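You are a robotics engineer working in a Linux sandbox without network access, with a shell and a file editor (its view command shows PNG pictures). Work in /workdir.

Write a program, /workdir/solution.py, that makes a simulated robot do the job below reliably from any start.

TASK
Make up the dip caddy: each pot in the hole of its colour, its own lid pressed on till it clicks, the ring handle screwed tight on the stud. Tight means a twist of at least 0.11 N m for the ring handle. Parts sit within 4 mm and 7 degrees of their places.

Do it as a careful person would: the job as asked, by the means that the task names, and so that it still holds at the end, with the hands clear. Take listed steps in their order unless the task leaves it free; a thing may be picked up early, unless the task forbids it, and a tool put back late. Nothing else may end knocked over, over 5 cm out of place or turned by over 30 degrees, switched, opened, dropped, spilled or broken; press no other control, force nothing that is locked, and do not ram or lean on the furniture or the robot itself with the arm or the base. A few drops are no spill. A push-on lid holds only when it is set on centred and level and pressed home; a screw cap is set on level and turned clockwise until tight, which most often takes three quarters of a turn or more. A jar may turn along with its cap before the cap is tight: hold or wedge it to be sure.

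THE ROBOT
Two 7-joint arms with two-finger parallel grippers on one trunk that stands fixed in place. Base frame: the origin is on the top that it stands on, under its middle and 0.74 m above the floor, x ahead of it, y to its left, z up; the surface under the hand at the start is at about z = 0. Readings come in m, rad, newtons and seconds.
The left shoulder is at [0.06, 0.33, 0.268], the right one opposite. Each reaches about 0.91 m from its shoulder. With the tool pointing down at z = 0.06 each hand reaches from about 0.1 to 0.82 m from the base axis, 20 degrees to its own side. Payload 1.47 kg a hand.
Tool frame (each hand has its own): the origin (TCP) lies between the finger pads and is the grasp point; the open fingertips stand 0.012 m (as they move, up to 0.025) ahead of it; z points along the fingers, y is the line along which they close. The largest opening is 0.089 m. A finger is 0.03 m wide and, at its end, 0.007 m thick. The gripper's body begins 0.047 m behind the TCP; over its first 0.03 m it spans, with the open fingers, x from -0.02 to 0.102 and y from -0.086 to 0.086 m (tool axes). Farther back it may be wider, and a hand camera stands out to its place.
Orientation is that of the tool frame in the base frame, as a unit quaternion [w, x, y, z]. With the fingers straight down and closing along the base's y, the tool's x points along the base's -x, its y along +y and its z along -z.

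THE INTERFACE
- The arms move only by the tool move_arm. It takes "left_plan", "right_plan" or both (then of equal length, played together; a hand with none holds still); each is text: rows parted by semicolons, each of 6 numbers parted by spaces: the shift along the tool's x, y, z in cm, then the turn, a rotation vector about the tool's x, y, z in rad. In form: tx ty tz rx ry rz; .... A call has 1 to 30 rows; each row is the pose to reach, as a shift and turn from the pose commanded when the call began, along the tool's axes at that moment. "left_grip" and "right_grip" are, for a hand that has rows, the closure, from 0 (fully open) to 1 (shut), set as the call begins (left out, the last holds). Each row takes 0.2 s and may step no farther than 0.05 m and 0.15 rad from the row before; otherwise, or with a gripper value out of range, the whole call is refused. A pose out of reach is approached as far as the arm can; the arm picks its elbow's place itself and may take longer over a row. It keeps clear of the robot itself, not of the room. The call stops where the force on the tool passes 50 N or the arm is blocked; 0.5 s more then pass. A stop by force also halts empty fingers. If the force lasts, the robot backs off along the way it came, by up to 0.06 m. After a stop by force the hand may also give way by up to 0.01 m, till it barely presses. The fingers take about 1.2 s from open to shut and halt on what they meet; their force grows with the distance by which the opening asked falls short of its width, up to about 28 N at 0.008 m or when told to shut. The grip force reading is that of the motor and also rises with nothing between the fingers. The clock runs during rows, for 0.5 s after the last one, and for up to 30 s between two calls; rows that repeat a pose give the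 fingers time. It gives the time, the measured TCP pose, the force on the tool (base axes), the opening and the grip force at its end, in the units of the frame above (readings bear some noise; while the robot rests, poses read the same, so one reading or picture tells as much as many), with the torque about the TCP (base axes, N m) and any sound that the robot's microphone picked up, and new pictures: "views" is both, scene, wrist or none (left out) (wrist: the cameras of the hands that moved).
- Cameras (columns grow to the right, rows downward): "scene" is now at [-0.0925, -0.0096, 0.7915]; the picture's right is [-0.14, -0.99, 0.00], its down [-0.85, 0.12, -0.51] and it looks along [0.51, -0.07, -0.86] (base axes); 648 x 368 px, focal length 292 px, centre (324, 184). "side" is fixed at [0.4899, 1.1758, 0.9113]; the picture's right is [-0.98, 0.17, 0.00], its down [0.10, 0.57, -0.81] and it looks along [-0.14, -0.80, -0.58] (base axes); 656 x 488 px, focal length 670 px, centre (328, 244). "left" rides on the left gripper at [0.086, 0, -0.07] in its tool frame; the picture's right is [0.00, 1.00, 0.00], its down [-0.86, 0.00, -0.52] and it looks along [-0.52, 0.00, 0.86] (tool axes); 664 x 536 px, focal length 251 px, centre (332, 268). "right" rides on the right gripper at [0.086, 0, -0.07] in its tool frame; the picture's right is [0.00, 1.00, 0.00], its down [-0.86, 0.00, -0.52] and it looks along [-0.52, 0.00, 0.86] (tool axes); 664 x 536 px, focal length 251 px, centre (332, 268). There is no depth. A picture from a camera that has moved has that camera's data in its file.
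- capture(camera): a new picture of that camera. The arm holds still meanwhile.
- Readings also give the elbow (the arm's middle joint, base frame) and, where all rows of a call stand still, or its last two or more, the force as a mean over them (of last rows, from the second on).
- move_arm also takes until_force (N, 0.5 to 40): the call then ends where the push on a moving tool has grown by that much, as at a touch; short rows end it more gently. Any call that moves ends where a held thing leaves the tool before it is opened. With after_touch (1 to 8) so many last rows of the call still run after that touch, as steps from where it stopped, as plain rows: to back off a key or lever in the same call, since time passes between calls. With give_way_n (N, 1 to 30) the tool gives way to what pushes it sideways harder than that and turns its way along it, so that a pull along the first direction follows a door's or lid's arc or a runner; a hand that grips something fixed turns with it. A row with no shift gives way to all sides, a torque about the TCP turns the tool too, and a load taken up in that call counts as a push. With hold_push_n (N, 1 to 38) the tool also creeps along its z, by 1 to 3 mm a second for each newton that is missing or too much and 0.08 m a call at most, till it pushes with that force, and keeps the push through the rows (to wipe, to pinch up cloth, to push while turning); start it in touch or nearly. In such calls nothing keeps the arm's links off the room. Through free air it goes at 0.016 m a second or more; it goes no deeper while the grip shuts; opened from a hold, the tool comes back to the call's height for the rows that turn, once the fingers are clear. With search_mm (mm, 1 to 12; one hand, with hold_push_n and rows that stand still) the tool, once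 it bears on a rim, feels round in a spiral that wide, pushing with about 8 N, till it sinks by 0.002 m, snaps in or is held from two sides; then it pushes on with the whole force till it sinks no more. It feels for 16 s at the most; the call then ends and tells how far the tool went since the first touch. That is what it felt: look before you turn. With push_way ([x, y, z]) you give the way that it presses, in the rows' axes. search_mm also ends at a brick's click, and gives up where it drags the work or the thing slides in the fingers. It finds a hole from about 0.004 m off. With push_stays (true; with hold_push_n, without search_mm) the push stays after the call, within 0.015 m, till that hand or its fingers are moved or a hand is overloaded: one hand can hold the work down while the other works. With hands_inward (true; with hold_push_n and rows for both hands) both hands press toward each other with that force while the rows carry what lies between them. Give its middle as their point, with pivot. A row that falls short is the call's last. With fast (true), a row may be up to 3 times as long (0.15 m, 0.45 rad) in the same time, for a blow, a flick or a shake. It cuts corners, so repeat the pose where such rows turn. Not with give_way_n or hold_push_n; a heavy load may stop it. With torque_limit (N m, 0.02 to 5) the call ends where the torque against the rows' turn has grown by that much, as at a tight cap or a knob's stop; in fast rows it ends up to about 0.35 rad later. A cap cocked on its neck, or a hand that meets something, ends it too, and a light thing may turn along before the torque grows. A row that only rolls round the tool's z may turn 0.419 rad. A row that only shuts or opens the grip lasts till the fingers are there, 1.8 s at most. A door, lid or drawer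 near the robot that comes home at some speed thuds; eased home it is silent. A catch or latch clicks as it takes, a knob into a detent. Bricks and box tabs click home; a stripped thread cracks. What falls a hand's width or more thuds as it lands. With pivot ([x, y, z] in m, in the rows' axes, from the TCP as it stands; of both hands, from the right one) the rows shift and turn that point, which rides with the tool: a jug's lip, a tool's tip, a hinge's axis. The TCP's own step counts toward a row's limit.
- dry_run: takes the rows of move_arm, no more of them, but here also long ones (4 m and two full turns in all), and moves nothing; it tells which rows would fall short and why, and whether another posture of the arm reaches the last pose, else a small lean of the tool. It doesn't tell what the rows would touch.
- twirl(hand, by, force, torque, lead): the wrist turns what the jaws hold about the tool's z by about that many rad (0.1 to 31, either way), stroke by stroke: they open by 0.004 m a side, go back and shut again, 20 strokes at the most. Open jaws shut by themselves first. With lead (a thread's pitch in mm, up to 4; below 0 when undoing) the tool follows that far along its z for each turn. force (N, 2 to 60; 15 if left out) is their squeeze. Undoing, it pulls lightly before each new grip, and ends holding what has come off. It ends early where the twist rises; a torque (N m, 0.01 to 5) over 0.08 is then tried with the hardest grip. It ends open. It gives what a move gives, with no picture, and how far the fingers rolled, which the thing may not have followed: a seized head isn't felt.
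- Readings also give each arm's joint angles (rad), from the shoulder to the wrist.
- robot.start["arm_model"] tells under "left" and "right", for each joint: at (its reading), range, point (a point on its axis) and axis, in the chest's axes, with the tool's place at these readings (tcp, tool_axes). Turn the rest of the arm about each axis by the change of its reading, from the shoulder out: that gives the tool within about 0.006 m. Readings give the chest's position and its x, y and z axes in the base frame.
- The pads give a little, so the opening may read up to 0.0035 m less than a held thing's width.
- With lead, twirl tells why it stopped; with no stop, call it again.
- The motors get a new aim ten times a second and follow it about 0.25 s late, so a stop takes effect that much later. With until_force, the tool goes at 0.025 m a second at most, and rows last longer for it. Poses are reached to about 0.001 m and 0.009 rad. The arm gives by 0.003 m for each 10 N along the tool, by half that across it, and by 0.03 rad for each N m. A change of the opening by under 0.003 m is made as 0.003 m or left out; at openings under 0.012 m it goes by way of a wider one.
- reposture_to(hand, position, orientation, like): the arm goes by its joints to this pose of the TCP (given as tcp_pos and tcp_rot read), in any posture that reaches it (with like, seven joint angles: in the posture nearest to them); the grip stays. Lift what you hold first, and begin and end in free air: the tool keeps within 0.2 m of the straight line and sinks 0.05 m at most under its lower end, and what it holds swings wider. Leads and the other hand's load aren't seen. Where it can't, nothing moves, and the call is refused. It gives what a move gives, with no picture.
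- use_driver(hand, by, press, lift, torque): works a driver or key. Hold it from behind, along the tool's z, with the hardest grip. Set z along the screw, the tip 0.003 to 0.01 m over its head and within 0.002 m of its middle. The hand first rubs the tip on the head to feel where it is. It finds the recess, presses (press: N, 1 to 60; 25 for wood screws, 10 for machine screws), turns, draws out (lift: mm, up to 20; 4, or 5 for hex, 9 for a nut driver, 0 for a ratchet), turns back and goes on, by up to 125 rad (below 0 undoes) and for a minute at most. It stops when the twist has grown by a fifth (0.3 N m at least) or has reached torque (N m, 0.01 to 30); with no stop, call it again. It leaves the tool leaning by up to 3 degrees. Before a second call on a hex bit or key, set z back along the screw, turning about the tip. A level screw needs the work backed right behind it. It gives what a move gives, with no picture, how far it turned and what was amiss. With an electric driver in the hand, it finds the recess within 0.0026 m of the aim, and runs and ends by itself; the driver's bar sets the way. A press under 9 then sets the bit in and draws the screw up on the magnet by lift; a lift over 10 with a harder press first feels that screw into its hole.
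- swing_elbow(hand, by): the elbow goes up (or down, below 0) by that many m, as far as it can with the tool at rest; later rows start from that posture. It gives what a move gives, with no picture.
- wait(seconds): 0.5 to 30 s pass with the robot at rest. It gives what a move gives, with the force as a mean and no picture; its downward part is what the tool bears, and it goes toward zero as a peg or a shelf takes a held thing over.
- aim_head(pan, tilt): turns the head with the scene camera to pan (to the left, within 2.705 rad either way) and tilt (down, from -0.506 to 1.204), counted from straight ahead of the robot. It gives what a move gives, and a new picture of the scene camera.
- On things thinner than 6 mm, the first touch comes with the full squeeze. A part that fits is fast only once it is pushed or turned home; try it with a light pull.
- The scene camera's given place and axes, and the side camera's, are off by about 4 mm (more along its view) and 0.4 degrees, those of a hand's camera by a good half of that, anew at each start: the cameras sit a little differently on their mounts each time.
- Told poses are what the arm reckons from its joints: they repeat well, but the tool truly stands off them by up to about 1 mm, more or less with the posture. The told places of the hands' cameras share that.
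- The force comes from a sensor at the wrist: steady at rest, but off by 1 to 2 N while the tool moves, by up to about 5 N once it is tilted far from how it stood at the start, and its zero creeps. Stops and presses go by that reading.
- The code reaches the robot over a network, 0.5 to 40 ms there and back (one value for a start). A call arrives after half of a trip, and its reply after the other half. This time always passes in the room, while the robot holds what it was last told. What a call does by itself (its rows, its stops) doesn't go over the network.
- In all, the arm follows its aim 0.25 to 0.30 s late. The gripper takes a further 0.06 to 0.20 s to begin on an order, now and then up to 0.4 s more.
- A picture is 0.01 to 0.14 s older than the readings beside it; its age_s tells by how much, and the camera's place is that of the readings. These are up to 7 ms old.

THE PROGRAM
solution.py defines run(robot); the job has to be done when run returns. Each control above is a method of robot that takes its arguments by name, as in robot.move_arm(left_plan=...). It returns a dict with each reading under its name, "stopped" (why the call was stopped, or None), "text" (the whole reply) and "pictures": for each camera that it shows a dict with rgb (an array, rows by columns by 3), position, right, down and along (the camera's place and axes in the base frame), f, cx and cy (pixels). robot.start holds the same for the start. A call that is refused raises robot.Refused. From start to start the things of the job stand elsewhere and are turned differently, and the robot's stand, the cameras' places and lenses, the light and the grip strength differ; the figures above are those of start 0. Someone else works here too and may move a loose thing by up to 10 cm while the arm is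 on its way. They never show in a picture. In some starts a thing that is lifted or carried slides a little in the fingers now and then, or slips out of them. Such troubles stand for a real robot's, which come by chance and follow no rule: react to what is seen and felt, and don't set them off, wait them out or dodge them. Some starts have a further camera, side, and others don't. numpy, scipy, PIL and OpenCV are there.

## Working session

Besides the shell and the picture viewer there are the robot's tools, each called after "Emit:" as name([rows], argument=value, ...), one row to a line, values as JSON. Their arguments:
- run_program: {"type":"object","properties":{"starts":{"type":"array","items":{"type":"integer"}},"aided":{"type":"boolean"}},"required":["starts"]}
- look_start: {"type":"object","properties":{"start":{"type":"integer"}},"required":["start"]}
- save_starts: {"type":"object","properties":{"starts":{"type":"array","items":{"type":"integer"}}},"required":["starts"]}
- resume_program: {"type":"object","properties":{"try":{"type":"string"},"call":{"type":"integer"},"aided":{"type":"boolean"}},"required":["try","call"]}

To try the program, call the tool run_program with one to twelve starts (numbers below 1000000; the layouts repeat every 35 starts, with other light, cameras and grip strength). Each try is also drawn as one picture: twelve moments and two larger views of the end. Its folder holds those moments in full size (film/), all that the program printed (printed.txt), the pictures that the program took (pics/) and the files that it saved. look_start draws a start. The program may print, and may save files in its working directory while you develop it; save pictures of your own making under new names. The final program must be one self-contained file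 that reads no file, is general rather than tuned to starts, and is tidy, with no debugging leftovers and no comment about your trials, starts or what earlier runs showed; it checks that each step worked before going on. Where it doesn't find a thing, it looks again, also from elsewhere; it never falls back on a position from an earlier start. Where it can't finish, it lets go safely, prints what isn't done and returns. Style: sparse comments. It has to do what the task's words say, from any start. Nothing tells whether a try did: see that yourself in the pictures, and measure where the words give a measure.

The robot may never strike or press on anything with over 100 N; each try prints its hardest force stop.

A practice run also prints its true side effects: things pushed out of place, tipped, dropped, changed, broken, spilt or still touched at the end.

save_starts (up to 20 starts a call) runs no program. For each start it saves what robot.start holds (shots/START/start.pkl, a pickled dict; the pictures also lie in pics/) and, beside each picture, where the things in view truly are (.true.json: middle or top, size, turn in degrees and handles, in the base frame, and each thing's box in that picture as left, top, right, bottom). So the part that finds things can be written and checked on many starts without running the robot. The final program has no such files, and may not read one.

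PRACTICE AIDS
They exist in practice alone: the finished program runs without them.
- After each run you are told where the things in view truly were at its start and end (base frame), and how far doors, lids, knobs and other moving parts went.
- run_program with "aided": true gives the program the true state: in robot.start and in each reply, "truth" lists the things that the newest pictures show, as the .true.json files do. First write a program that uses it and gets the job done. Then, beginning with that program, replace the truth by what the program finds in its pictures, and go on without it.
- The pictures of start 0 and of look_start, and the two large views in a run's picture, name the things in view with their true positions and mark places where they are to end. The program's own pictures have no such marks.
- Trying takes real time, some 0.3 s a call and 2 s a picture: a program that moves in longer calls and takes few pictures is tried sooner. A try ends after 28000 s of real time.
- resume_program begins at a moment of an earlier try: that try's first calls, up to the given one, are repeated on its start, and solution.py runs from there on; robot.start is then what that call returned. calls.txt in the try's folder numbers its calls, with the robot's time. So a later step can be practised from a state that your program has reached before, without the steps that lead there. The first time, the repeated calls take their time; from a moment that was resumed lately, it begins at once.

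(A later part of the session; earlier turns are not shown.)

View /workdir/dev/m.jpg

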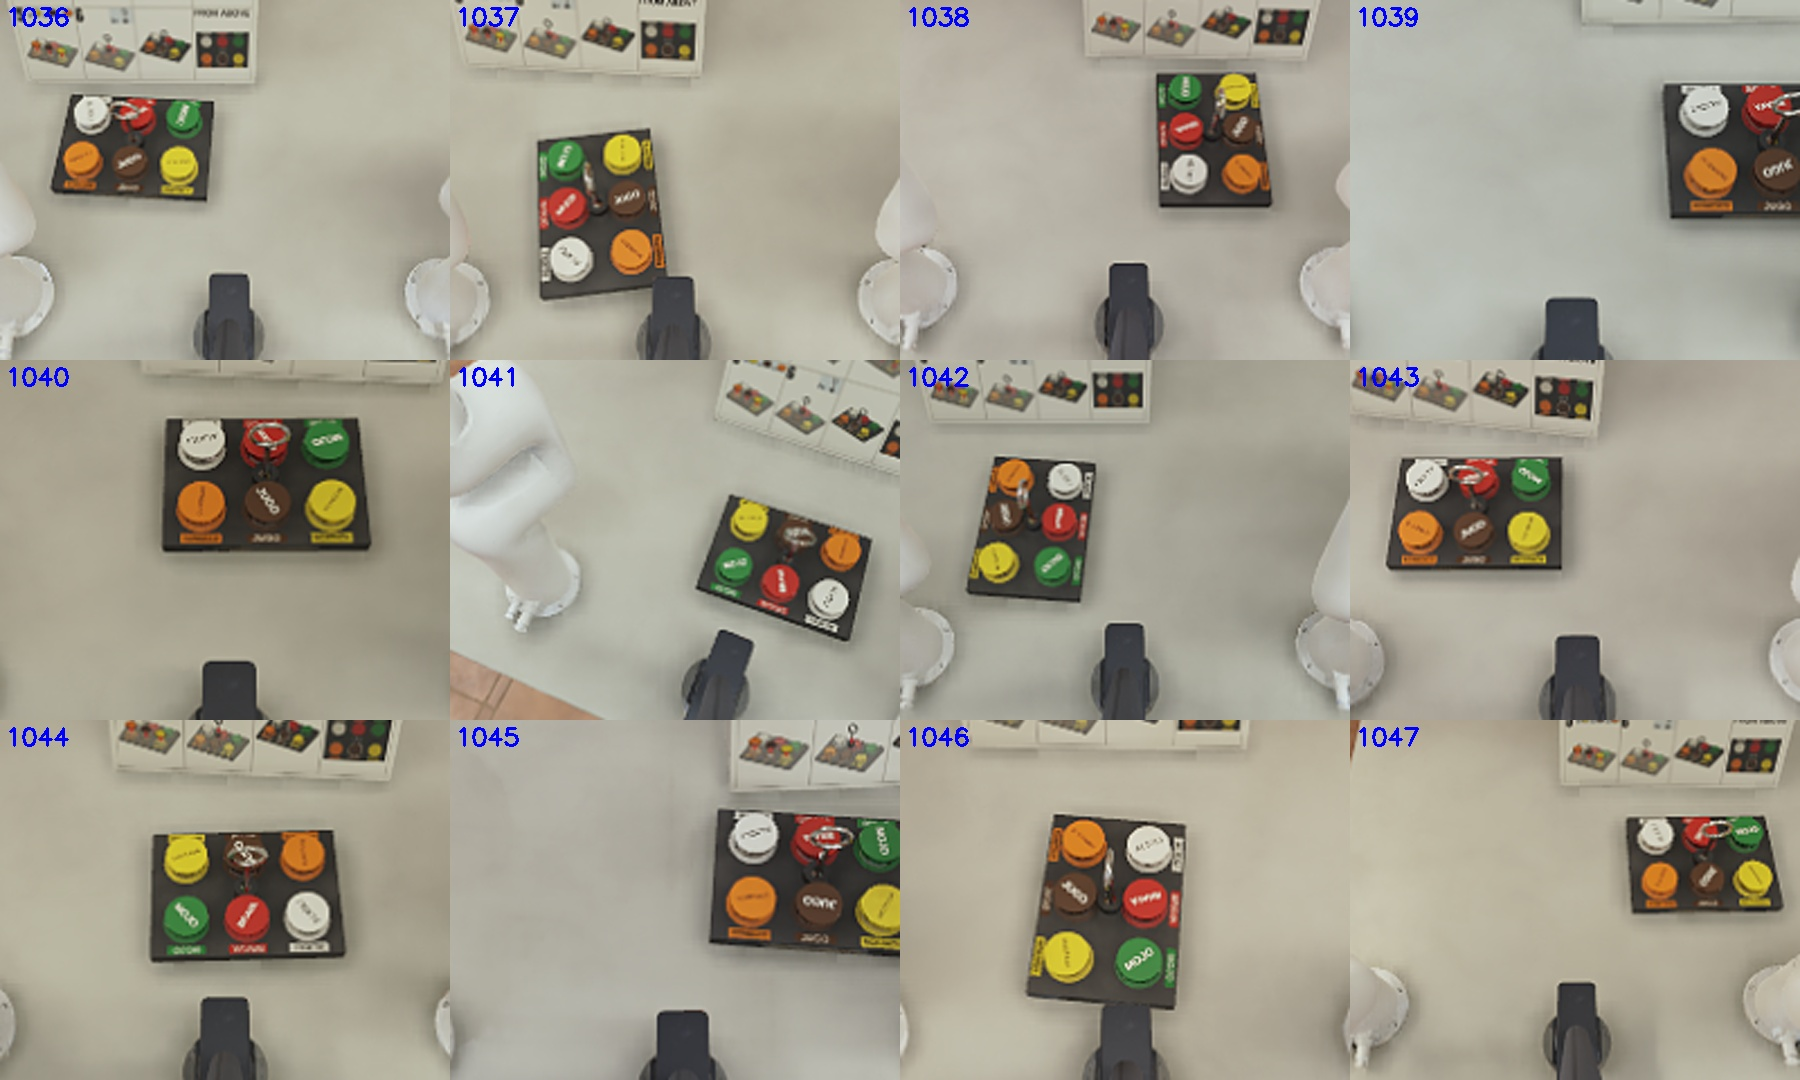

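Emit:
run_program(starts=[1048,1049,1050,1051,1052,1053,1054,1055,1056,1057,1058,1059], aided=false)

```text
start 1048: the program ran to its end; ended at 644 s after 558 calls; force stops 0; side effects: none; picture: runs/062_start1048/film.png
truly, at the start (base frame, m): black dip caddy middle [0.29, -0.25, 0.019], turned -90.0 degrees; garlic dip pot middle [0.286, -0.025, 0.02], turned 87.0 degrees; hot dip pot middle [0.353, 0.075, 0.02], turned 143.0 degrees; herb dip pot middle [0.448, 0.069, 0.02], turned -59.0 degrees; almond dip pot middle [0.132, -0.104, 0.02], turned 71.0 degrees; gravy dip pot middle [0.132, 0.055, 0.02], turned -149.0 degrees; mustard dip pot middle [0.214, 0.006, 0.02], turned -88.0 degrees; white dip lid middle [0.345, -0.503, 0.005], turned 13.0 degrees; red dip lid middle [0.231, -0.462, 0.005], turned -159.0 degrees; green dip lid middle [0.367, -0.614, 0.005], turned -137.0 degrees; orange dip lid middle [0.348, -0.423, 0.005], turned 1.0 degrees; brown dip lid middle [0.56, -0.582, 0.005], turned 45.0 degrees; yellow dip lid middle [0.149, -0.568, 0.005], turned -139.0 degrees; ring handle middle [0.438, -0.479, 0.01], turned 177.0 degrees; leaflet middle [0.596, -0.251, 0.133], turned -88.0 degrees
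truly, at the end (base frame, m): black dip caddy middle [0.29, -0.25, 0.019], turned -90.0 degrees; garlic dip pot middle [0.335, -0.172, 0.026], turned 86.0 degrees; hot dip pot middle [0.335, -0.25, 0.026], turned 102.0 degrees; herb dip pot middle [0.334, -0.331, 0.026], turned -99.0 degrees; almond dip pot middle [0.245, -0.17, 0.026], turned 31.0 degrees; gravy dip pot middle [0.244, -0.248, 0.026], turned 156.0 degrees; mustard dip pot middle [0.246, -0.33, 0.026], turned -148.0 degrees; white dip lid middle [0.335, -0.172, 0.044], turned 92.0 degrees; red dip lid middle [0.335, -0.25, 0.044], turned -78.0 degrees; green dip lid middle [0.334, -0.331, 0.044], turned -106.0 degrees; orange dip lid middle [0.245, -0.17, 0.044], turned 101.0 degrees; brown dip lid middle [0.244, -0.248, 0.044], turned 110.0 degrees; yellow dip lid middle [0.246, -0.33, 0.044], turned -60.0 degrees; ring handle middle [0.29, -0.25, 0.088], turned -90.0 degrees
The caddy is made up.

start 1049: the program ran to its end; ended at 614 s after 407 calls; force stops 0; side effects: none; picture: runs/062_start1049/film.png
truly, at the start (base frame, m): black dip caddy middle [0.271, 0.043, 0.019], turned 38.0 degrees; garlic dip pot middle [0.267, 0.36, 0.02], turned -118.0 degrees; hot dip pot middle [0.516, 0.391, 0.02], turned 141.0 degrees; herb dip pot middle [0.356, 0.347, 0.02], turned 14.0 degrees; almond dip pot middle [0.42, 0.479, 0.02], turned 93.0 degrees; gravy dip pot middle [0.198, 0.27, 0.02], turned 37.0 degrees; mustard dip pot middle [0.432, 0.24, 0.02], turned -8.0 degrees; white dip lid middle [0.367, -0.154, 0.005], turned -87.0 degrees; red dip lid middle [0.292, -0.358, 0.005], turned -152.0 degrees; green dip lid middle [0.165, -0.176, 0.005], turned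 -110.0 degrees; orange dip lid middle [0.404, -0.26, 0.005], turned -35.0 degrees; brown dip lid middle [0.268, -0.21, 0.005], turned 40.0 degrees; yellow dip lid middle [0.064, -0.228, 0.005], turned 61.0 degrees; ring handle middle [0.406, -0.395, 0.01], turned 140.0 degrees; leaflet middle [0.588, 0.058, 0.133], turned -86.0 degrees
truly, at the end (base frame, m): black dip caddy middle [0.271, 0.043, 0.019], turned 38.0 degrees; garlic dip pot middle [0.181, 0.029, 0.026], turned 162.0 degrees; hot dip pot middle [0.245, 0.079, 0.026], turned 81.0 degrees; herb dip pot middle [0.308, 0.126, 0.026], turned -27.0 degrees; almond dip pot middle [0.235, -0.04, 0.026], turned 13.0 degrees; gravy dip pot middle [0.3, 0.008, 0.026], turned 16.0 degrees; mustard dip pot middle [0.36, 0.055, 0.026], turned 12.0 degrees; white dip lid middle [0.181, 0.029, 0.044], turned -87.0 degrees; red dip lid middle [0.245, 0.079, 0.044], turned -72.0 degrees; green dip lid middle [0.308, 0.126, 0.044], turned -110.0 degrees; orange dip lid middle [0.235, -0.04, 0.044], turned 25.0 degrees; brown dip lid middle [0.3, 0.008, 0.044], turned 60.0 degrees; yellow dip lid middle [0.36, 0.055, 0.044], turned 21.0 degrees; ring handle middle [0.271, 0.043, 0.088], turned 38.0 degrees
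146 s: the green pot is not where it was
The caddy is made up.

start 1050: the program ran to its end; ended at 633 s after 433 calls; force stops 0; side effects: none; picture: runs/062_start1050/film.png
truly, at the start (base frame, m): black dip caddy middle [0.29, -0.05, 0.019], turned -90.0 degrees; garlic dip pot middle [0.493, 0.364, 0.02], turned -133.0 degrees; hot dip pot middle [0.246, 0.131, 0.02], turned -5.0 degrees; herb dip pot middle [0.416, 0.229, 0.02], turned 37.0 degrees; almond dip pot middle [0.419, 0.155, 0.02], turned -90.0 degrees; gravy dip pot middle [0.322, 0.138, 0.02], turned -97.0 degrees; mustard dip pot middle [0.436, -0.002, 0.02], turned -149.0 degrees; white dip lid middle [0.417, -0.314, 0.005], turned 17.0 degrees; red dip lid middle [0.564, -0.33, 0.005], turned 120.0 degrees; green dip lid middle [0.241, -0.273, 0.005], turned 9.0 degrees; orange dip lid middle [0.21, -0.441, 0.005], turned 49.0 degrees; brown dip lid middle [0.452, -0.45, 0.005], turned 14.0 degrees; yellow dip lid middle [0.434, -0.137, 0.005], turned -4.0 degrees; ring handle middle [0.323, -0.28, 0.01], turned 3.0 degrees; leaflet middle [0.591, -0.021, 0.133], turned -93.0 degrees
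truly, at the end (base frame, m): black dip caddy middle [0.29, -0.05, 0.019], turned -90.0 degrees; hot dip pot middle [0.336, -0.05, 0.026], turned -5.0 degrees; herb dip pot middle [0.335, -0.13, 0.026], turned 17.0 degrees; almond dip pot middle [0.246, 0.03, 0.026], turned -111.0 degrees; gravy dip pot middle [0.246, -0.05, 0.026], turned -116.0 degrees; mustard dip pot middle [0.247, -0.13, 0.026], turned -169.0 degrees; white dip lid middle [0.335, 0.03, 0.044], turned 77.0 degrees; red dip lid middle [0.336, -0.05, 0.044], turned 160.0 degrees; green dip lid middle [0.335, -0.13, 0.044], turned 28.0 degrees; orange dip lid middle [0.246, 0.03, 0.044], turned 150.0 degrees; brown dip lid middle [0.246, -0.05, 0.044], turned 75.0 degrees; yellow dip lid middle [0.247, -0.13, 0.044], turned -104.0 degrees; ring handle middle [0.29, -0.05, 0.088], turned -90.0 degrees
108 s: the fingers did not shut on the white pot
112 s: the white pot is not where it was
The caddy is made up.

start 1051: the program ran to its end; ended at 674 s after 457 calls; force stops 0; side effects: none; picture: runs/062_start1051/film.png
truly, at the start (base frame, m): black dip caddy middle [0.351, -0.124, 0.019], turned 93.0 degrees; garlic dip pot middle [0.296, 0.17, 0.02], turned 9.0 degrees; hot dip pot middle [0.319, 0.08, 0.02], turned -108.0 degrees; herb dip pot middle [0.454, 0.282, 0.02], turned 64.0 degrees; almond dip pot middle [0.174, 0.281, 0.02], turned -70.0 degrees; gravy dip pot middle [0.176, 0.156, 0.02], turned -133.0 degrees; mustard dip pot middle [0.398, 0.191, 0.02], turned -125.0 degrees; white dip lid middle [0.409, -0.401, 0.005], turned 126.0 degrees; red dip lid middle [0.202, -0.328, 0.005], turned -58.0 degrees; green dip lid middle [0.141, 0.031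, 0.005], turned 147.0 degrees; orange dip lid middle [0.465, -0.559, 0.005], turned 179.0 degrees; brown dip lid middle [0.152, -0.142, 0.005], turned -44.0 degrees; yellow dip lid middle [0.611, -0.311, 0.005], turned -31.0 degrees; ring handle middle [0.322, -0.501, 0.01], turned 177.0 degrees; leaflet middle [0.58, -0.002, 0.133], turned -95.0 degrees
truly, at the end (base frame, m): black dip caddy middle [0.351, -0.124, 0.019], turned 93.0 degrees; garlic dip pot middle [0.312, -0.205, 0.026], turned -31.0 degrees; hot dip pot middle [0.306, -0.127, 0.026], turned -108.0 degrees; herb dip pot middle [0.302, -0.046, 0.026], turned 5.0 degrees; almond dip pot middle [0.401, -0.2, 0.026], turned -70.0 degrees; gravy dip pot middle [0.396, -0.12, 0.026], turned -174.0 degrees; mustard dip pot middle [0.391, -0.041, 0.026], turned -165.0 degrees; white dip lid middle [0.312, -0.205, 0.044], turned 166.0 degrees; red dip lid middle [0.306, -0.127, 0.044], turned 2.0 degrees; green dip lid middle [0.302, -0.046, 0.044], turned 147.0 degrees; orange dip lid middle [0.401, -0.2, 0.044], turned -121.0 degrees; brown dip lid middle [0.396, -0.12, 0.044], turned -64.0 degrees; yellow dip lid middle [0.391, -0.041, 0.044], turned 89.0 degrees; ring handle middle [0.351, -0.124, 0.088], turned -87.0 degrees
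The caddy is made up.

start 1052: the program ran to its end; ended at 768 s after 494 calls; force stops 0; side effects: none; picture: runs/062_start1052/film.png
truly, at the start (base frame, m): black dip caddy middle [0.305, -0.252, 0.019], turned -92.0 degrees; garlic dip pot middle [0.384, 0.001, 0.02], turned -104.0 degrees; hot dip pot middle [0.14, -0.135, 0.02], turned -43.0 degrees; herb dip pot middle [0.265, 0.169, 0.02], turned -75.0 degrees; almond dip pot middle [0.263, -0.023, 0.02], turned 139.0 degrees; gravy dip pot middle [0.41, 0.123, 0.02], turned 86.0 degrees; mustard dip pot middle [0.121, -0.038, 0.02], turned 92.0 degrees; white dip lid middle [0.453, -0.459, 0.005], turned -158.0 degrees; red dip lid middle [0.132, -0.23, 0.005], turned 57.0 degrees; green dip lid middle [0.304, -0.662, 0.005], turned -152.0 degrees; orange dip lid middle [0.482, -0.629, 0.005], turned -49.0 degrees; brown dip lid middle [0.388, -0.558, 0.005], turned -165.0 degrees; yellow dip lid middle [0.313, -0.467, 0.005], turned -58.0 degrees; ring handle middle [0.111, -0.521, 0.01], turned -99.0 degrees; leaflet middle [0.554, -0.189, 0.133], turned -93.0 degrees
truly, at the end (base frame, m): black dip caddy middle [0.306, -0.253, 0.019], turned -92.0 degrees; garlic dip pot middle [0.352, -0.175, 0.026], turned -124.0 degrees; hot dip pot middle [0.35, -0.254, 0.026], turned -103.0 degrees; herb dip pot middle [0.347, -0.334, 0.026], turned -155.0 degrees; almond dip pot middle [0.265, -0.172, 0.026], turned 119.0 degrees; gravy dip pot middle [0.261, -0.251, 0.026], turned 53.0 degrees; mustard dip pot middle [0.26, -0.332, 0.026], turned 90.0 degrees; white dip lid middle [0.352, -0.175, 0.044], turned -38.0 degrees; red dip lid middle [0.35, -0.254, 0.044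], turned 17.0 degrees; green dip lid middle [0.347, -0.334, 0.044], turned -91.0 degrees; orange dip lid middle [0.265, -0.172, 0.044], turned 11.0 degrees; brown dip lid middle [0.261, -0.251, 0.044], turned -105.0 degrees; yellow dip lid middle [0.26, -0.332, 0.044], turned -39.0 degrees; ring handle middle [0.306, -0.253, 0.088], turned -92.0 degrees
208 s: the brown pot slipped out of the fingers
408 s: the fingers did not shut on the green lid
412 s: the green lid is not below the hand
The caddy is made up.

start 1053: the program ran to its end; ended at 1055 s after 641 calls; force stops 0; side effects: none; picture: runs/062_start1053/film.png
truly, at the start (base frame, m): black dip caddy middle [0.207, -0.091, 0.019], turned 96.0 degrees; garlic dip pot middle [0.138, 0.183, 0.02], turned -63.0 degrees; hot dip pot middle [0.314, 0.097, 0.02], turned 158.0 degrees; herb dip pot middle [0.452, 0.155, 0.02], turned -120.0 degrees; almond dip pot middle [0.231, 0.101, 0.02], turned -89.0 degrees; gravy dip pot middle [0.021, -0.091, 0.02], turned -164.0 degrees; mustard dip pot middle [0.315, 0.245, 0.02], turned 36.0 degrees; white dip lid middle [0.022, -0.198, 0.005], turned -70.0 degrees; red dip lid middle [0.483, -0.462, 0.005], turned -100.0 degrees; green dip lid middle [0.188, -0.345, 0.005], turned -99.0 degrees; orange dip lid middle [0.028, -0.489, 0.005], turned -80.0 degrees; brown dip lid middle [-0.074, -0.287, 0.005], turned -104.0 degrees; yellow dip lid middle [0.203, -0.538, 0.005], turned 54.0 degrees; ring handle middle [0.269, -0.442, 0.01], turned -96.0 degrees; leaflet middle [0.474, -0.178, 0.133], turned -85.0 degrees
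truly, at the end (base frame, m): black dip caddy middle [0.207, -0.091, 0.019], turned 96.0 degrees; garlic dip pot middle [0.17, -0.174, 0.026], turned -3.0 degrees; hot dip pot middle [0.162, -0.095, 0.026], turned 98.0 degrees; herb dip pot middle [0.155, -0.017, 0.026], turned 180.0 degrees; almond dip pot middle [0.245, 0.072, 0.022], turned -157.0 degrees; gravy dip pot middle [0.251, -0.086, 0.026], turned -125.0 degrees; mustard dip pot middle [0.244, -0.008, 0.026], turned -25.0 degrees; white dip lid middle [0.17, -0.174, 0.044], turned -130.0 degrees; red dip lid middle [0.162, -0.095, 0.044], turned 20.0 degrees; green dip lid middle [0.155, -0.017, 0.044], turned -40.0 degrees; orange dip lid middle [0.028, -0.489, 0.005], turned -80.0 degrees; brown dip lid middle [0.251, -0.086, 0.044], turned 110.0 degrees; yellow dip lid middle [0.244, -0.008, 0.044], turned 174.0 degrees; ring handle middle [0.207, -0.091, 0.088], turned 96.0 degrees
186 s: the orange pot slipped out of the fingers
221 s: no hand can take the orange pot
221 s: no hand can take the orange pot
327 s: no hand can take the orange pot
379 s: no hand can take the orange pot
462 s: the orange pot is not where it was
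467 s: the orange pot is not where it was
480 s: the fingers did not shut on the orange pot
489 s: the orange pot is not where it was
504 s: the fingers did not shut on the orange pot
513 s: the orange pot is not where it was
525 s: the orange pot is not where it was
528 s: the orange pot is not where it was
528 s: the orange pot could not be taken
572 s: no hand can take the orange pot
752 s: the fingers did not shut on the brown lid
764 s: the brown lid is not where it was
Not done: the orange pot, the orange lid

start 1054: the program ran to its end; ended at 660 s after 429 calls; force stops 0; side effects: none; picture: runs/062_start1054/film.png
truly, at the start (base frame, m): black dip caddy middle [0.28, -0.051, 0.019], turned -176.0 degrees; garlic dip pot middle [0.283, 0.199, 0.02], turned -161.0 degrees; hot dip pot middle [0.401, 0.206, 0.02], turned 146.0 degrees; herb dip pot middle [0.413, 0.286, 0.02], turned -163.0 degrees; almond dip pot middle [0.312, 0.3, 0.02], turned -45.0 degrees; gravy dip pot middle [0.034, 0.191, 0.02], turned -17.0 degrees; mustard dip pot middle [0.496, 0.253, 0.02], turned 40.0 degrees; white dip lid middle [0.563, -0.307, 0.005], turned -173.0 degrees; red dip lid middle [0.432, -0.509, 0.005], turned -46.0 degrees; green dip lid middle [0.182, -0.229, 0.005], turned 56.0 degrees; orange dip lid middle [0.268, -0.438, 0.005], turned 36.0 degrees; brown dip lid middle [0.267, -0.245, 0.005], turned -4.0 degrees; yellow dip lid middle [0.033, -0.219, 0.005], turned 24.0 degrees; ring handle middle [0.348, -0.352, 0.01], turned 92.0 degrees; leaflet middle [0.597, -0.03, 0.133], turned -93.0 degrees
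truly, at the end (base frame, m): black dip caddy middle [0.28, -0.051, 0.019], turned -176.0 degrees; garlic dip pot middle [0.362, -0.091, 0.026], turned 178.0 degrees; hot dip pot middle [0.284, -0.096, 0.026], turned 127.0 degrees; herb dip pot middle [0.204, -0.101, 0.026], turned 137.0 degrees; almond dip pot middle [0.357, -0.002, 0.026], turned -86.0 degrees; gravy dip pot middle [0.279, -0.008, 0.026], turned 27.0 degrees; mustard dip pot middle [0.196, -0.012, 0.026], turned -20.0 degrees; white dip lid middle [0.362, -0.091, 0.044], turned -53.0 degrees; red dip lid middle [0.284, -0.096, 0.044], turned 35.0 degrees; green dip lid middle [0.204, -0.101, 0.044], turned 56.0 degrees; orange dip lid middle [0.357, -0.002, 0.044], turned 96.0 degrees; brown dip lid middle [0.279, -0.008, 0.044], turned 40.0 degrees; yellow dip lid middle [0.196, -0.012, 0.044], turned -37.0 degrees; ring handle middle [0.28, -0.051, 0.088], turned -176.0 degrees
The caddy is made up.

start 1055: the program ran to its end; ended at 713 s after 491 calls; force stops 0; side effects: none; picture: runs/062_start1055/film.png
truly, at the start (base frame, m): black dip caddy middle [0.236, 0.059, 0.019], turned -178.0 degrees; garlic dip pot middle [0.137, 0.219, 0.02], turned 42.0 degrees; hot dip pot middle [0.268, 0.229, 0.02], turned 66.0 degrees; herb dip pot middle [0.392, 0.381, 0.02], turned 53.0 degrees; almond dip pot middle [0.543, 0.296, 0.02], turned 146.0 degrees; gravy dip pot middle [0.408, 0.274, 0.02], turned -120.0 degrees; mustard dip pot middle [0.37, 0.198, 0.02], turned -95.0 degrees; white dip lid middle [0.416, -0.101, 0.005], turned 176.0 degrees; red dip lid middle [0.299, -0.232, 0.005], turned -117.0 degrees; green dip lid middle [0.221, -0.124, 0.005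], turned 6.0 degrees; orange dip lid middle [0.556, -0.357, 0.005], turned -140.0 degrees; brown dip lid middle [0.325, -0.125, 0.005], turned -27.0 degrees; yellow dip lid middle [0.188, -0.271, 0.005], turned 152.0 degrees; ring handle middle [0.448, -0.268, 0.01], turned -128.0 degrees; leaflet middle [0.569, 0.004, 0.133], turned -90.0 degrees
truly, at the end (base frame, m): black dip caddy middle [0.235, 0.06, 0.019], turned -178.0 degrees; garlic dip pot middle [0.316, 0.02, 0.026], turned 45.0 degrees; hot dip pot middle [0.237, 0.014, 0.026], turned 26.0 degrees; herb dip pot middle [0.157, 0.014, 0.026], turned -28.0 degrees; almond dip pot middle [0.313, 0.105, 0.026], turned 43.0 degrees; gravy dip pot middle [0.232, 0.105, 0.026], turned -167.0 degrees; mustard dip pot middle [0.156, 0.1, 0.026], turned -95.0 degrees; white dip lid middle [0.316, 0.02, 0.044], turned 176.0 degrees; red dip lid middle [0.237, 0.014, 0.044], turned -77.0 degrees; green dip lid middle [0.157, 0.014, 0.044], turned 6.0 degrees; orange dip lid middle [0.313, 0.105, 0.044], turned -80.0 degrees; brown dip lid middle [0.232, 0.105, 0.044], turned 3.0 degrees; yellow dip lid middle [0.156, 0.1, 0.044], turned 92.0 degrees; ring handle middle [0.235, 0.06, 0.088], turned 3.0 degrees
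113 s: the fingers did not shut on the white pot
130 s: the white pot is not where it was
497 s: the right hand did not get down: it fell short
The caddy is made up.

start 1056: the program ran to its end; ended at 636 s after 455 calls; force stops 0; side effects: none; picture: runs/062_start1056/film.png
truly, at the start (base frame, m): black dip caddy middle [0.246, -0.151, 0.019], turned 179.0 degrees; garlic dip pot middle [0.544, 0.081, 0.02], turned 101.0 degrees; hot dip pot middle [0.214, -0.007, 0.02], turned 98.0 degrees; herb dip pot middle [0.231, 0.099, 0.02], turned -105.0 degrees; almond dip pot middle [0.101, 0.032, 0.02], turned 145.0 degrees; gravy dip pot middle [0.383, 0.064, 0.02], turned 10.0 degrees; mustard dip pot middle [0.461, 0.206, 0.02], turned -155.0 degrees; white dip lid middle [0.344, -0.321, 0.005], turned 139.0 degrees; red dip lid middle [0.329, -0.422, 0.005], turned 31.0 degrees; green dip lid middle [0.226, -0.322, 0.005], turned 14.0 degrees; orange dip lid middle [0.495, -0.517, 0.005], turned -47.0 degrees; brown dip lid middle [0.133, -0.436, 0.005], turned -34.0 degrees; yellow dip lid middle [0.335, -0.549, 0.005], turned 64.0 degrees; ring handle middle [0.46, -0.657, 0.01], turned 41.0 degrees; leaflet middle [0.603, -0.211, 0.133], turned -90.0 degrees
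truly, at the end (base frame, m): black dip caddy middle [0.246, -0.151, 0.019], turned 179.0 degrees; garlic dip pot middle [0.325, -0.198, 0.026], turned -20.0 degrees; hot dip pot middle [0.246, -0.195, 0.026], turned 99.0 degrees; herb dip pot middle [0.165, -0.193, 0.026], turned -126.0 degrees; almond dip pot middle [0.326, -0.108, 0.026], turned 85.0 degrees; gravy dip pot middle [0.246, -0.106, 0.026], turned -33.0 degrees; mustard dip pot middle [0.168, -0.104, 0.026], turned 144.0 degrees; white dip lid middle [0.325, -0.198, 0.044], turned 159.0 degrees; red dip lid middle [0.246, -0.195, 0.044], turned 91.0 degrees; green dip lid middle [0.165, -0.193, 0.044], turned 53.0 degrees; orange dip lid middle [0.326, -0.108, 0.044], turned 12.0 degrees; brown dip lid middle [0.246, -0.106, 0.044], turned 66.0 degrees; yellow dip lid middle [0.168, -0.104, 0.044], turned 137.0 degrees; ring handle middle [0.246, -0.151, 0.088], turned -1.0 degrees
192 s: the brown pot is not where it was
194 s: the brown pot is not where it was
The caddy is made up.

start 1057: the program ran to its end; ended at 730 s after 509 calls; force stops 0; side effects: none; picture: runs/062_start1057/film.png
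truly, at the start (base frame, m): black dip caddy middle [0.177, 0.009, 0.019], turned -98.0 degrees; garlic dip pot middle [0.431, 0.39, 0.02], turned -179.0 degrees; hot dip pot middle [0.094, 0.214, 0.02], turned 91.0 degrees; herb dip pot middle [0.191, 0.387, 0.02], turned 14.0 degrees; almond dip pot middle [0.295, 0.334, 0.02], turned -10.0 degrees; gravy dip pot middle [0.344, 0.109, 0.02], turned 10.0 degrees; mustard dip pot middle [0.423, 0.252, 0.02], turned -45.0 degrees; white dip lid middle [0.353, -0.178, 0.005], turned 108.0 degrees; red dip lid middle [0.326, -0.47, 0.005], turned 54.0 degrees; green dip lid middle [0.037, -0.204, 0.005], turned -32.0 degrees; orange dip lid middle [0.178, -0.249, 0.005], turned 15.0 degrees; brown dip lid middle [0.396, -0.022, 0.005], turned 162.0 degrees; yellow dip lid middle [0.401, -0.258, 0.005], turned 94.0 degrees; ring handle middle [0.6, -0.239, 0.01], turned 63.0 degrees; leaflet middle [0.591, 0.054, 0.133], turned -87.0 degrees
truly, at the end (base frame, m): black dip caddy middle [0.176, 0.008, 0.019], turned -98.0 degrees; garlic dip pot middle [0.232, 0.08, 0.026], turned 118.0 degrees; almond dip pot middle [0.146, 0.092, 0.026], turned -91.0 degrees; white dip lid middle [0.232, 0.08, 0.044], turned 108.0 degrees; red dip lid middle [0.222, -0.001, 0.044], turned 114.0 degrees; green dip lid middle [0.209, -0.08, 0.044], turned -72.0 degrees; orange dip lid middle [0.146, 0.092, 0.044], turned 35.0 degrees; brown dip lid middle [0.132, 0.014, 0.044], turned 142.0 degrees; yellow dip lid middle [0.121, -0.066, 0.044], turned 94.0 degrees; ring handle middle [0.176, 0.008, 0.088], turned -98.0 degrees
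111 s: the fingers did not get round the white pot
115 s: the white pot is not where it was
451 s: no way to carry the yellow lid to its place
The caddy is made up.

start 1058: the program ran to its end; ended at 821 s after 529 calls; force stops 0; side effects: none; picture: runs/062_start1058/film.png
truly, at the start (base frame, m): black dip caddy middle [0.29, 0.15, 0.019], turned -90.0 degrees; garlic dip pot middle [0.266, 0.478, 0.02], turned 9.0 degrees; hot dip pot middle [0.066, 0.137, 0.02], turned -61.0 degrees; herb dip pot middle [0.399, 0.427, 0.02], turned -87.0 degrees; almond dip pot middle [0.287, 0.387, 0.02], turned -36.0 degrees; gravy dip pot middle [0.433, 0.242, 0.02], turned 149.0 degrees; mustard dip pot middle [0.502, 0.465, 0.02], turned -69.0 degrees; white dip lid middle [0.103, -0.032, 0.005], turned -130.0 degrees; red dip lid middle [0.197, -0.183, 0.005], turned 11.0 degrees; green dip lid middle [0.301, -0.053, 0.005], turned -117.0 degrees; orange dip lid middle [0.401, -0.093, 0.005], turned -91.0 degrees; brown dip lid middle [0.407, -0.288, 0.005], turned 118.0 degrees; yellow dip lid middle [0.451, -0.187, 0.005], turned 130.0 degrees; ring handle middle [0.435, 0.023, 0.01], turned 151.0 degrees; leaflet middle [0.593, 0.189, 0.133], turned -92.0 degrees
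truly, at the end (base frame, m): black dip caddy middle [0.29, 0.15, 0.019], turned -90.0 degrees; garlic dip pot middle [0.333, 0.229, 0.026], turned -51.0 degrees; almond dip pot middle [0.247, 0.231, 0.026], turned -77.0 degrees; white dip lid middle [0.333, 0.229, 0.044], turned -90.0 degrees; red dip lid middle [0.335, 0.149, 0.044], turned 51.0 degrees; green dip lid middle [0.333, 0.07, 0.044], turned -96.0 degrees; orange dip lid middle [0.247, 0.231, 0.044], turned -71.0 degrees; brown dip lid middle [0.245, 0.15, 0.044], turned 159.0 degrees; yellow dip lid middle [0.247, 0.069, 0.044], turned 169.0 degrees; ring handle middle [0.29, 0.15, 0.088], turned -90.0 degrees
226 s: the yellow pot slipped out of the fingers
586 s: the ring handle slipped out of the fingers
The caddy is made up.

start 1059: the program ran to its end; ended at 683 s after 472 calls; force stops 0; side effects: none; picture: runs/062_start1059/film.png
truly, at the start (base frame, m): black dip caddy middle [0.334, -0.137, 0.019], turned -107.0 degrees; garlic dip pot middle [0.302, 0.179, 0.02], turned -69.0 degrees; hot dip pot middle [0.226, 0.072, 0.02], turned 26.0 degrees; herb dip pot middle [0.38, 0.066, 0.02], turned -12.0 degrees; almond dip pot middle [0.119, 0.048, 0.02], turned 9.0 degrees; gravy dip pot middle [0.146, -0.126, 0.02], turned -148.0 degrees; mustard dip pot middle [0.493, 0.19, 0.02], turned -179.0 degrees; white dip lid middle [0.502, -0.403, 0.005], turned -100.0 degrees; red dip lid middle [0.392, -0.352, 0.005], turned -21.0 degrees; green dip lid middle [0.257, -0.541, 0.005], turned 167.0 degrees; orange dip lid middle [0.381, -0.545, 0.005], turned -133.0 degrees; brown dip lid middle [0.112, -0.232, 0.005], turned -15.0 degrees; ring handle middle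 [0.129, -0.461, 0.01], turned -83.0 degrees; leaflet middle [0.586, -0.14, 0.133], turned -88.0 degrees
truly, at the end (base frame, m): black dip caddy middle [0.334, -0.137, 0.019], turned -107.0 degrees; garlic dip pot middle [0.401, -0.076, 0.026], turned -89.0 degrees; hot dip pot middle [0.376, -0.152, 0.026], turned 26.0 degrees; herb dip pot middle [0.353, -0.229, 0.026], turned -31.0 degrees; almond dip pot middle [0.316, -0.048, 0.026], turned 29.0 degrees; gravy dip pot middle [0.292, -0.123, 0.026], turned -168.0 degrees; mustard dip pot middle [0.269, -0.201, 0.026], turned 121.0 degrees; white dip lid middle [0.401, -0.076, 0.044], turned 40.0 degrees; red dip lid middle [0.376, -0.152, 0.044], turned -1.0 degrees; green dip lid middle [0.353, -0.229, 0.044], turned -113.0 degrees; orange dip lid middle [0.316, -0.048, 0.044], turned -53.0 degrees; brown dip lid middle [0.291, -0.123, 0.044], turned -35.0 degrees; yellow dip lid middle [0.269, -0.201, 0.044], turned -172.0 degrees; ring handle middle [0.334, -0.137, 0.088], turned -107.0 degrees
492 s: the right hand did not get down: it fell short
The caddy is made up.
```

```bash
cd /workdir && awk '$2>180 && $2<580' runs/062_start1053/calls.txt | grep -v dry_run | awk '{printf "%s:%s:%s ", $1,$2,substr($4,1,4)}' | fold -w 220 | head -30; echo; ls runs/062_start1053/pics/*.png | xargs -n1 basename | sort -n | tr '\n' ' ' | cut -c1-1500
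```

```text
108:183.6:move 109:184.8:move 110:186.2:move 112:189.5:move 113:189.5:capt 115:192.4:move 116:192.4:capt 118:195.9:move 119:195.9:capt 121:198.7:move 122:198.7:capt 124:202.2:move 126:207.5:move 127:207.5:capt 129:211.1:
move 130:211.1:capt 132:213.8:move 133:213.8:capt 135:216.3:move 136:216.3:capt 138:219.9:move 139:221.2:aim_ 140:221.2:capt 143:242.6:move 144:248.7:move 145:251.7:move 146:251.7:capt 147:257.8:move 148:259.0:move 149:2
60.8:move 151:263.7:move 152:263.7:capt 153:268.8:move 154:269.9:move 155:270.9:move 156:271.0:capt 159:275.2:move 160:275.2:capt 161:281.1:move 162:282.3:move 163:283.5:move 165:286.6:move 166:286.6:capt 167:292.1:move 
168:293.1:move 169:294.1:move 170:294.1:capt 172:297.1:move 173:297.1:capt 175:299.4:move 176:299.4:capt 178:301.9:move 179:301.9:capt 181:304.2:move 182:304.3:capt 184:306.2:move 186:313.1:move 187:314.5:move 188:314.5:
capt 190:317.6:move 191:317.7:capt 193:320.4:move 194:320.4:capt 196:323.5:move 197:323.6:capt 199:325.6:move 200:327.2:aim_ 201:327.2:capt 203:352.1:move 204:352.2:capt 206:354.5:move 207:354.5:capt 209:356.9:move 210:3
56.9:capt 212:359.2:move 213:359.2:capt 215:361.6:move 217:367.2:move 218:367.3:capt 220:369.7:move 221:369.8:capt 223:372.1:move 224:372.1:capt 226:374.4:move 227:374.5:capt 229:377.6:move 230:378.9:aim_ 231:378.9:capt 
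233:406.9:move 234:407.0:capt 236:409.7:move 237:409.7:capt 239:412.4:move 240:412.5:capt 242:415.2:move 243:415.2:capt 245:418.0:move 247:424.1:move 248:424.1:capt 250:427.4:move 251:427.4:capt 253:430.3:move 254:430.4:
capt 256:433.9:move 257:433.9:capt 259:437.4:move 260:438.8:aim_ 261:438.8:capt 264:460.2:move 265:462.1:move 266:462.1:capt 269:466.8:move 270:466.9:capt 273:472.3:move 274:472.4:capt 275:477.9:move 276:479.1:move 277:4
80.3:move 278:481.3:move 282:488.1:move 283:489.1:move 284:489.1:capt 288:495.7:move 289:495.8:capt 290:501.7:move 291:502.9:move 292:504.1:move 293:505.1:move 298:512.1:move 299:513.1:move 300:513.1:capt 303:521.4:move 
304:524.6:move 305:524.7:capt 308:527.8:move 309:527.8:capt 311:533.6:move 312:536.6:repo 314:542.8:move 315:544.2:move 316:544.3:capt 318:546.7:move 319:546.8:capt 321:549.1:move 322:549.1:capt 324:551.4:move 325:551.5:
capt 327:553.5:move 329:559.6:move 330:561.0:move 331:561.0:capt 333:563.3:move 334:563.4:capt 336:565.7:move 337:565.7:capt 339:568.0:move 340:568.1:capt 342:570.0:move 343:571.5:aim_ 344:571.6:capt 
000_left.png 000_right.png 000_scene.png 000_side.png 008_left.png 012_left.png 015_left.png 018_left.png 025_right.png 028_right.png 031_right.png 035_right.png 038_scene.png 039_scene.png 044_right.png 048_right.png 051_right.png 060_left.png 064_left.png 067_left.png 073_left.png 081_left.png 086_left.png 092_left.png 099_left.png 104_left.png 110_left.png 117_left.png 121_left.png 127_left.png 134_left.png 137_left.png 141_left.png 144_left.png 150_right.png 153_right.png 156_right.png 159_right.png 163_scene.png 164_scene.png 171_left.png 178_left.png 182_left.png 187_left.png 193_left.png 198_left.png 201_left.png 204_left.png 207_left.png 210_left.png 217_right.png 220_right.png 223_right.png 226_right.png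 229_scene.png 230_scene.png 234_left.png 237_left.png 240_left.png 243_left.png 249_right.png 252_right.png 255_right.png 258_right.png 261_scene.png 262_scene.png 266_left.png 269_left.png 272_left.png 275_left.png 281_right.png 284_right.png 287_right.png 290_right.png 293_scene.png 294_scene.png 300_right.png 304_right.png 308_right.png 319_right.png 324_right.png 335_right.png 341_right.png 345_right.png 353_left.png 356_left.png 359_left.png 362_left.png 368_right.png 371_right.png 374_right.png 377_right.png 380_scene.png 381_scene.png 387_right.png 394_right.png 400_right.png 414_right.png 421_right.png 427_right.png 439_right.png 445_right.png 451_right.png 479_right.png 517_right.png 522_right.png 530_right.png 536_right.png 548_right.png 556_right.png 562_r
```

View /workdir/runs/062_start1053/film.png

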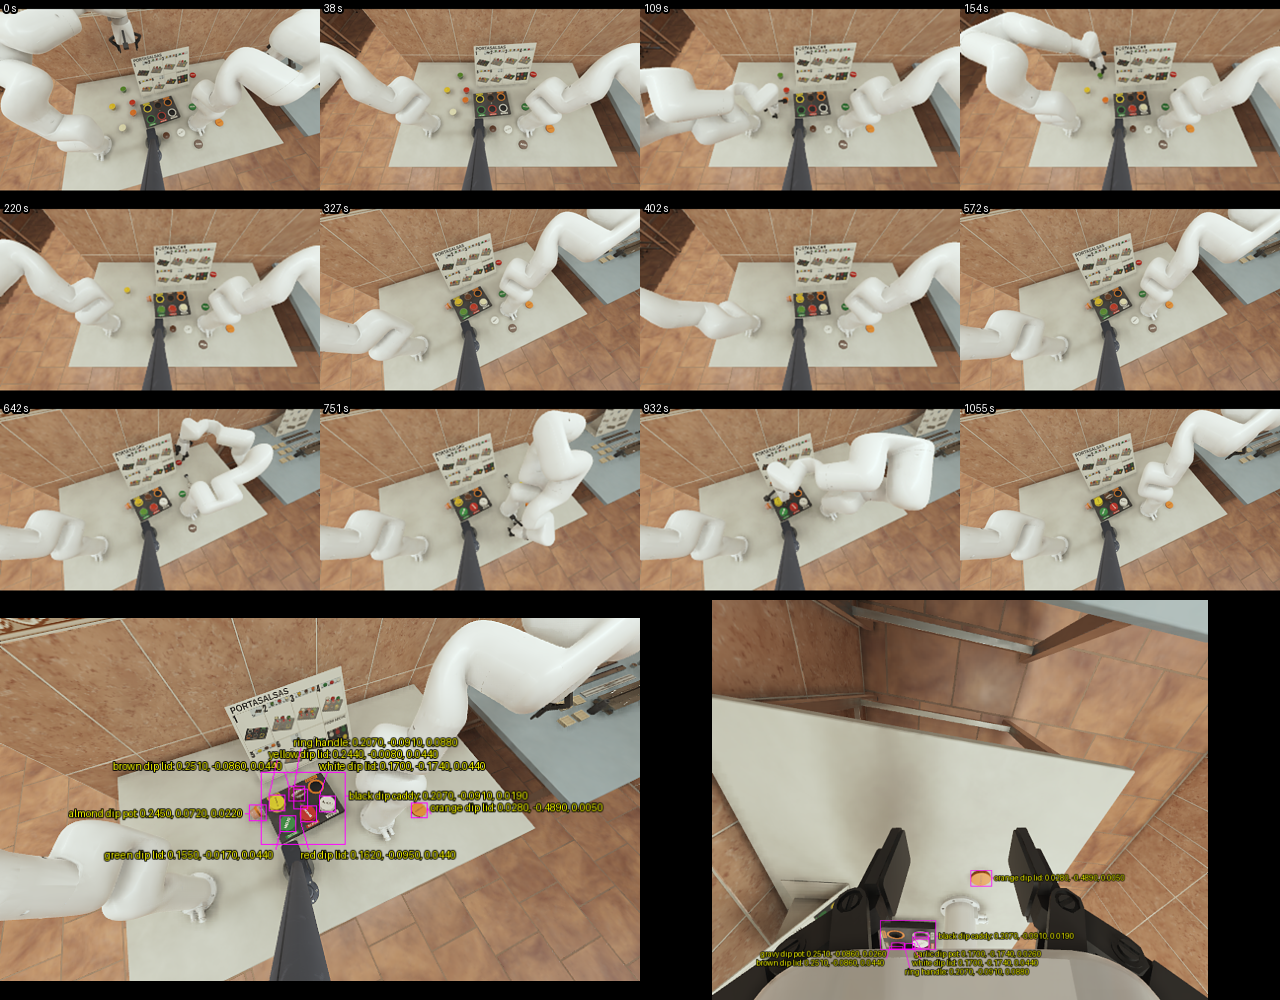

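```bash
cd /workdir && cmp solution.py dev/final_v4.py && echo same && python3 dev/lint.py; wc solution.py; wc -l dev/src/*.py; grep -n "open(\|np.load\|pickle\|truth\|imwrite" solution.py; grep -n "#" solution.py | head -60
```

```text
same
long [] trailing []
unused def __str__
attrs never read set()
suspicious []
 1791 10131 88096 solution.py
  203 dev/src/a_scene.py
  695 dev/src/b_vision.py
  355 dev/src/c_motion.py
  547 dev/src/d_job.py
   60 dev/src/x_truth.py
   51 dev/src/y_debug.py
   88 dev/src/z_log.py
 1999 total
15:# Sizes of the parts, m.
17:POT_EDGES = [(0.0195, -0.0005), (0.0219, 0.0205), (0.0231, 0.0311)]  # radius, height: the base and the label's edges
206:# Colours without glare, as multiples of the table's.
214:# A face with more fine contrast than this bears a lid's lettering.
247:# An outline has rows of a point, its tangent, and the change of colour from its left to its right.
291:    # The rim hides the near edge of the dip, so that the edge seen is higher there.
727:            # On the table, a part that could not be had so far is also taken on weaker evidence.
901:# A state of a hand is (x, y, z, heading, pitch): the fingers close along a level line, the camera
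902:# stands out towards the heading, and a positive pitch tips the fingers towards the heading.
1256:# Openings of the fingers, m: before the grip, on the thing, and as asked for in the grip.
1259:# Ways to take a lying part so that it can be stood up, degrees: the heading less its yaw, and the pitch.
1261:# How much too high a part may come to rest and still be in its seat.
1288:    # Looking
1355:    # Choosing how to take and put things
1417:    # Taking and putting
1575:                # What comes off the caddy may be askew, and is levelled on the table first.
1608:    # The three kinds of step
1612:            # The middle pots go a little outward, to leave the knob room between their lids.
1744:    # The whole job
```

```bash
cd /workdir && ls runs | tail -30; cat runs/062_start1053/printed.txt
```

```text
059_start4077
059_start4083
059_start4085
059_start4103
059_start4111
060_start4042
061_start1036
061_start1037
061_start1038
061_start1039
061_start1040
061_start1041
061_start1042
061_start1043
061_start1044
061_start1045
061_start1046
061_start1047
062_start1048
062_start1049
062_start1050
062_start1051
062_start1052
062_start1053
062_start1054
062_start1055
062_start1056
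062_start1057
062_start1058
062_start1059
186 s: the orange pot slipped out of the fingers
221 s: no hand can take the orange pot
221 s: no hand can take the orange pot
327 s: no hand can take the orange pot
379 s: no hand can take the orange pot
462 s: the orange pot is not where it was
467 s: the orange pot is not where it was
480 s: the fingers did not shut on the orange pot
489 s: the orange pot is not where it was
504 s: the fingers did not shut on the orange pot
513 s: the orange pot is not where it was
525 s: the orange pot is not where it was
528 s: the orange pot is not where it was
528 s: the orange pot could not be taken
572 s: no hand can take the orange pot
752 s: the fingers did not shut on the brown lid
764 s: the brown lid is not where it was
Not done: the orange pot, the orange lid
```

```bash
cd /workdir && cat /tmp/ends.py; python3 /tmp/ends.py 062; ls runs/062_start1048; for d in runs/062_*; do echo "== $d"; cat $d/printed.txt; done
```

```text
import cv2,glob,numpy as np,sys,os,json
ims=[]
for d in sorted(glob.glob(f'/workdir/runs/{sys.argv[1]}_*')):
    fs=sorted(glob.glob(d+'/film/*.png')+glob.glob(d+'/film/*.jpg'))
    f=[x for x in fs if 'end' not in os.path.basename(x)][-1]
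    im=cv2.imread(f); g=cv2.GaussianBlur(im,(0,0),3).astype(int)
    sat=((g.max(-1)-g.min(-1))>90)&(g[...,1]>g[...,2]+20)
    ys,xs=np.nonzero(sat); cy,cx=(int(np.median(ys)),int(np.median(xs))) if len(ys) else (im.shape[0]//2,im.shape[1]//2)
    im=cv2.copyMakeBorder(im,100,100,100,100,0)[cy+20:cy+180,cx:cx+200]
    im=cv2.resize(im,(450,360),interpolation=cv2.INTER_CUBIC); cv2.putText(im,d[-4:],(5,25),0,.8,(255,0,0),2); ims.append(im)
cv2.imwrite('/workdir/dev/m.jpg',np.vstack([np.hstack(ims[i:i+4]) for i in range(0,len(ims),4)]))
print(f)
/workdir/runs/062_start1059/film/11_683s.png
calls.txt
film
film.png
pics
printed.txt
solution.py
== runs/062_start1048
The caddy is made up.
== runs/062_start1049
146 s: the green pot is not where it was
The caddy is made up.
== runs/062_start1050
108 s: the fingers did not shut on the white pot
112 s: the white pot is not where it was
The caddy is made up.
== runs/062_start1051
The caddy is made up.
== runs/062_start1052
208 s: the brown pot slipped out of the fingers
408 s: the fingers did not shut on the green lid
412 s: the green lid is not below the hand
The caddy is made up.
== runs/062_start1053
186 s: the orange pot slipped out of the fingers
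221 s: no hand can take the orange pot
221 s: no hand can take the orange pot
327 s: no hand can take the orange pot
379 s: no hand can take the orange pot
462 s: the orange pot is not where it was
467 s: the orange pot is not where it was
480 s: the fingers did not shut on the orange pot
489 s: the orange pot is not where it was
504 s: the fingers did not shut on the orange pot
513 s: the orange pot is not where it was
525 s: the orange pot is not where it was
528 s: the orange pot is not where it was
528 s: the orange pot could not be taken
572 s: no hand can take the orange pot
752 s: the fingers did not shut on the brown lid
764 s: the brown lid is not where it was
Not done: the orange pot, the orange lid
== runs/062_start1054
The caddy is made up.
== runs/062_start1055
113 s: the fingers did not shut on the white pot
130 s: the white pot is not where it was
497 s: the right hand did not get down: it fell short
The caddy is made up.
== runs/062_start1056
192 s: the brown pot is not where it was
194 s: the brown pot is not where it was
The caddy is made up.
== runs/062_start1057
111 s: the fingers did not get round the white pot
115 s: the white pot is not where it was
451 s: no way to carry the yellow lid to its place
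The caddy is made up.
== runs/062_start1058
226 s: the yellow pot slipped out of the fingers
586 s: the ring handle slipped out of the fingers
The caddy is made up.
== runs/062_start1059
492 s: the right hand did not get down: it fell short
The caddy is made up.
```

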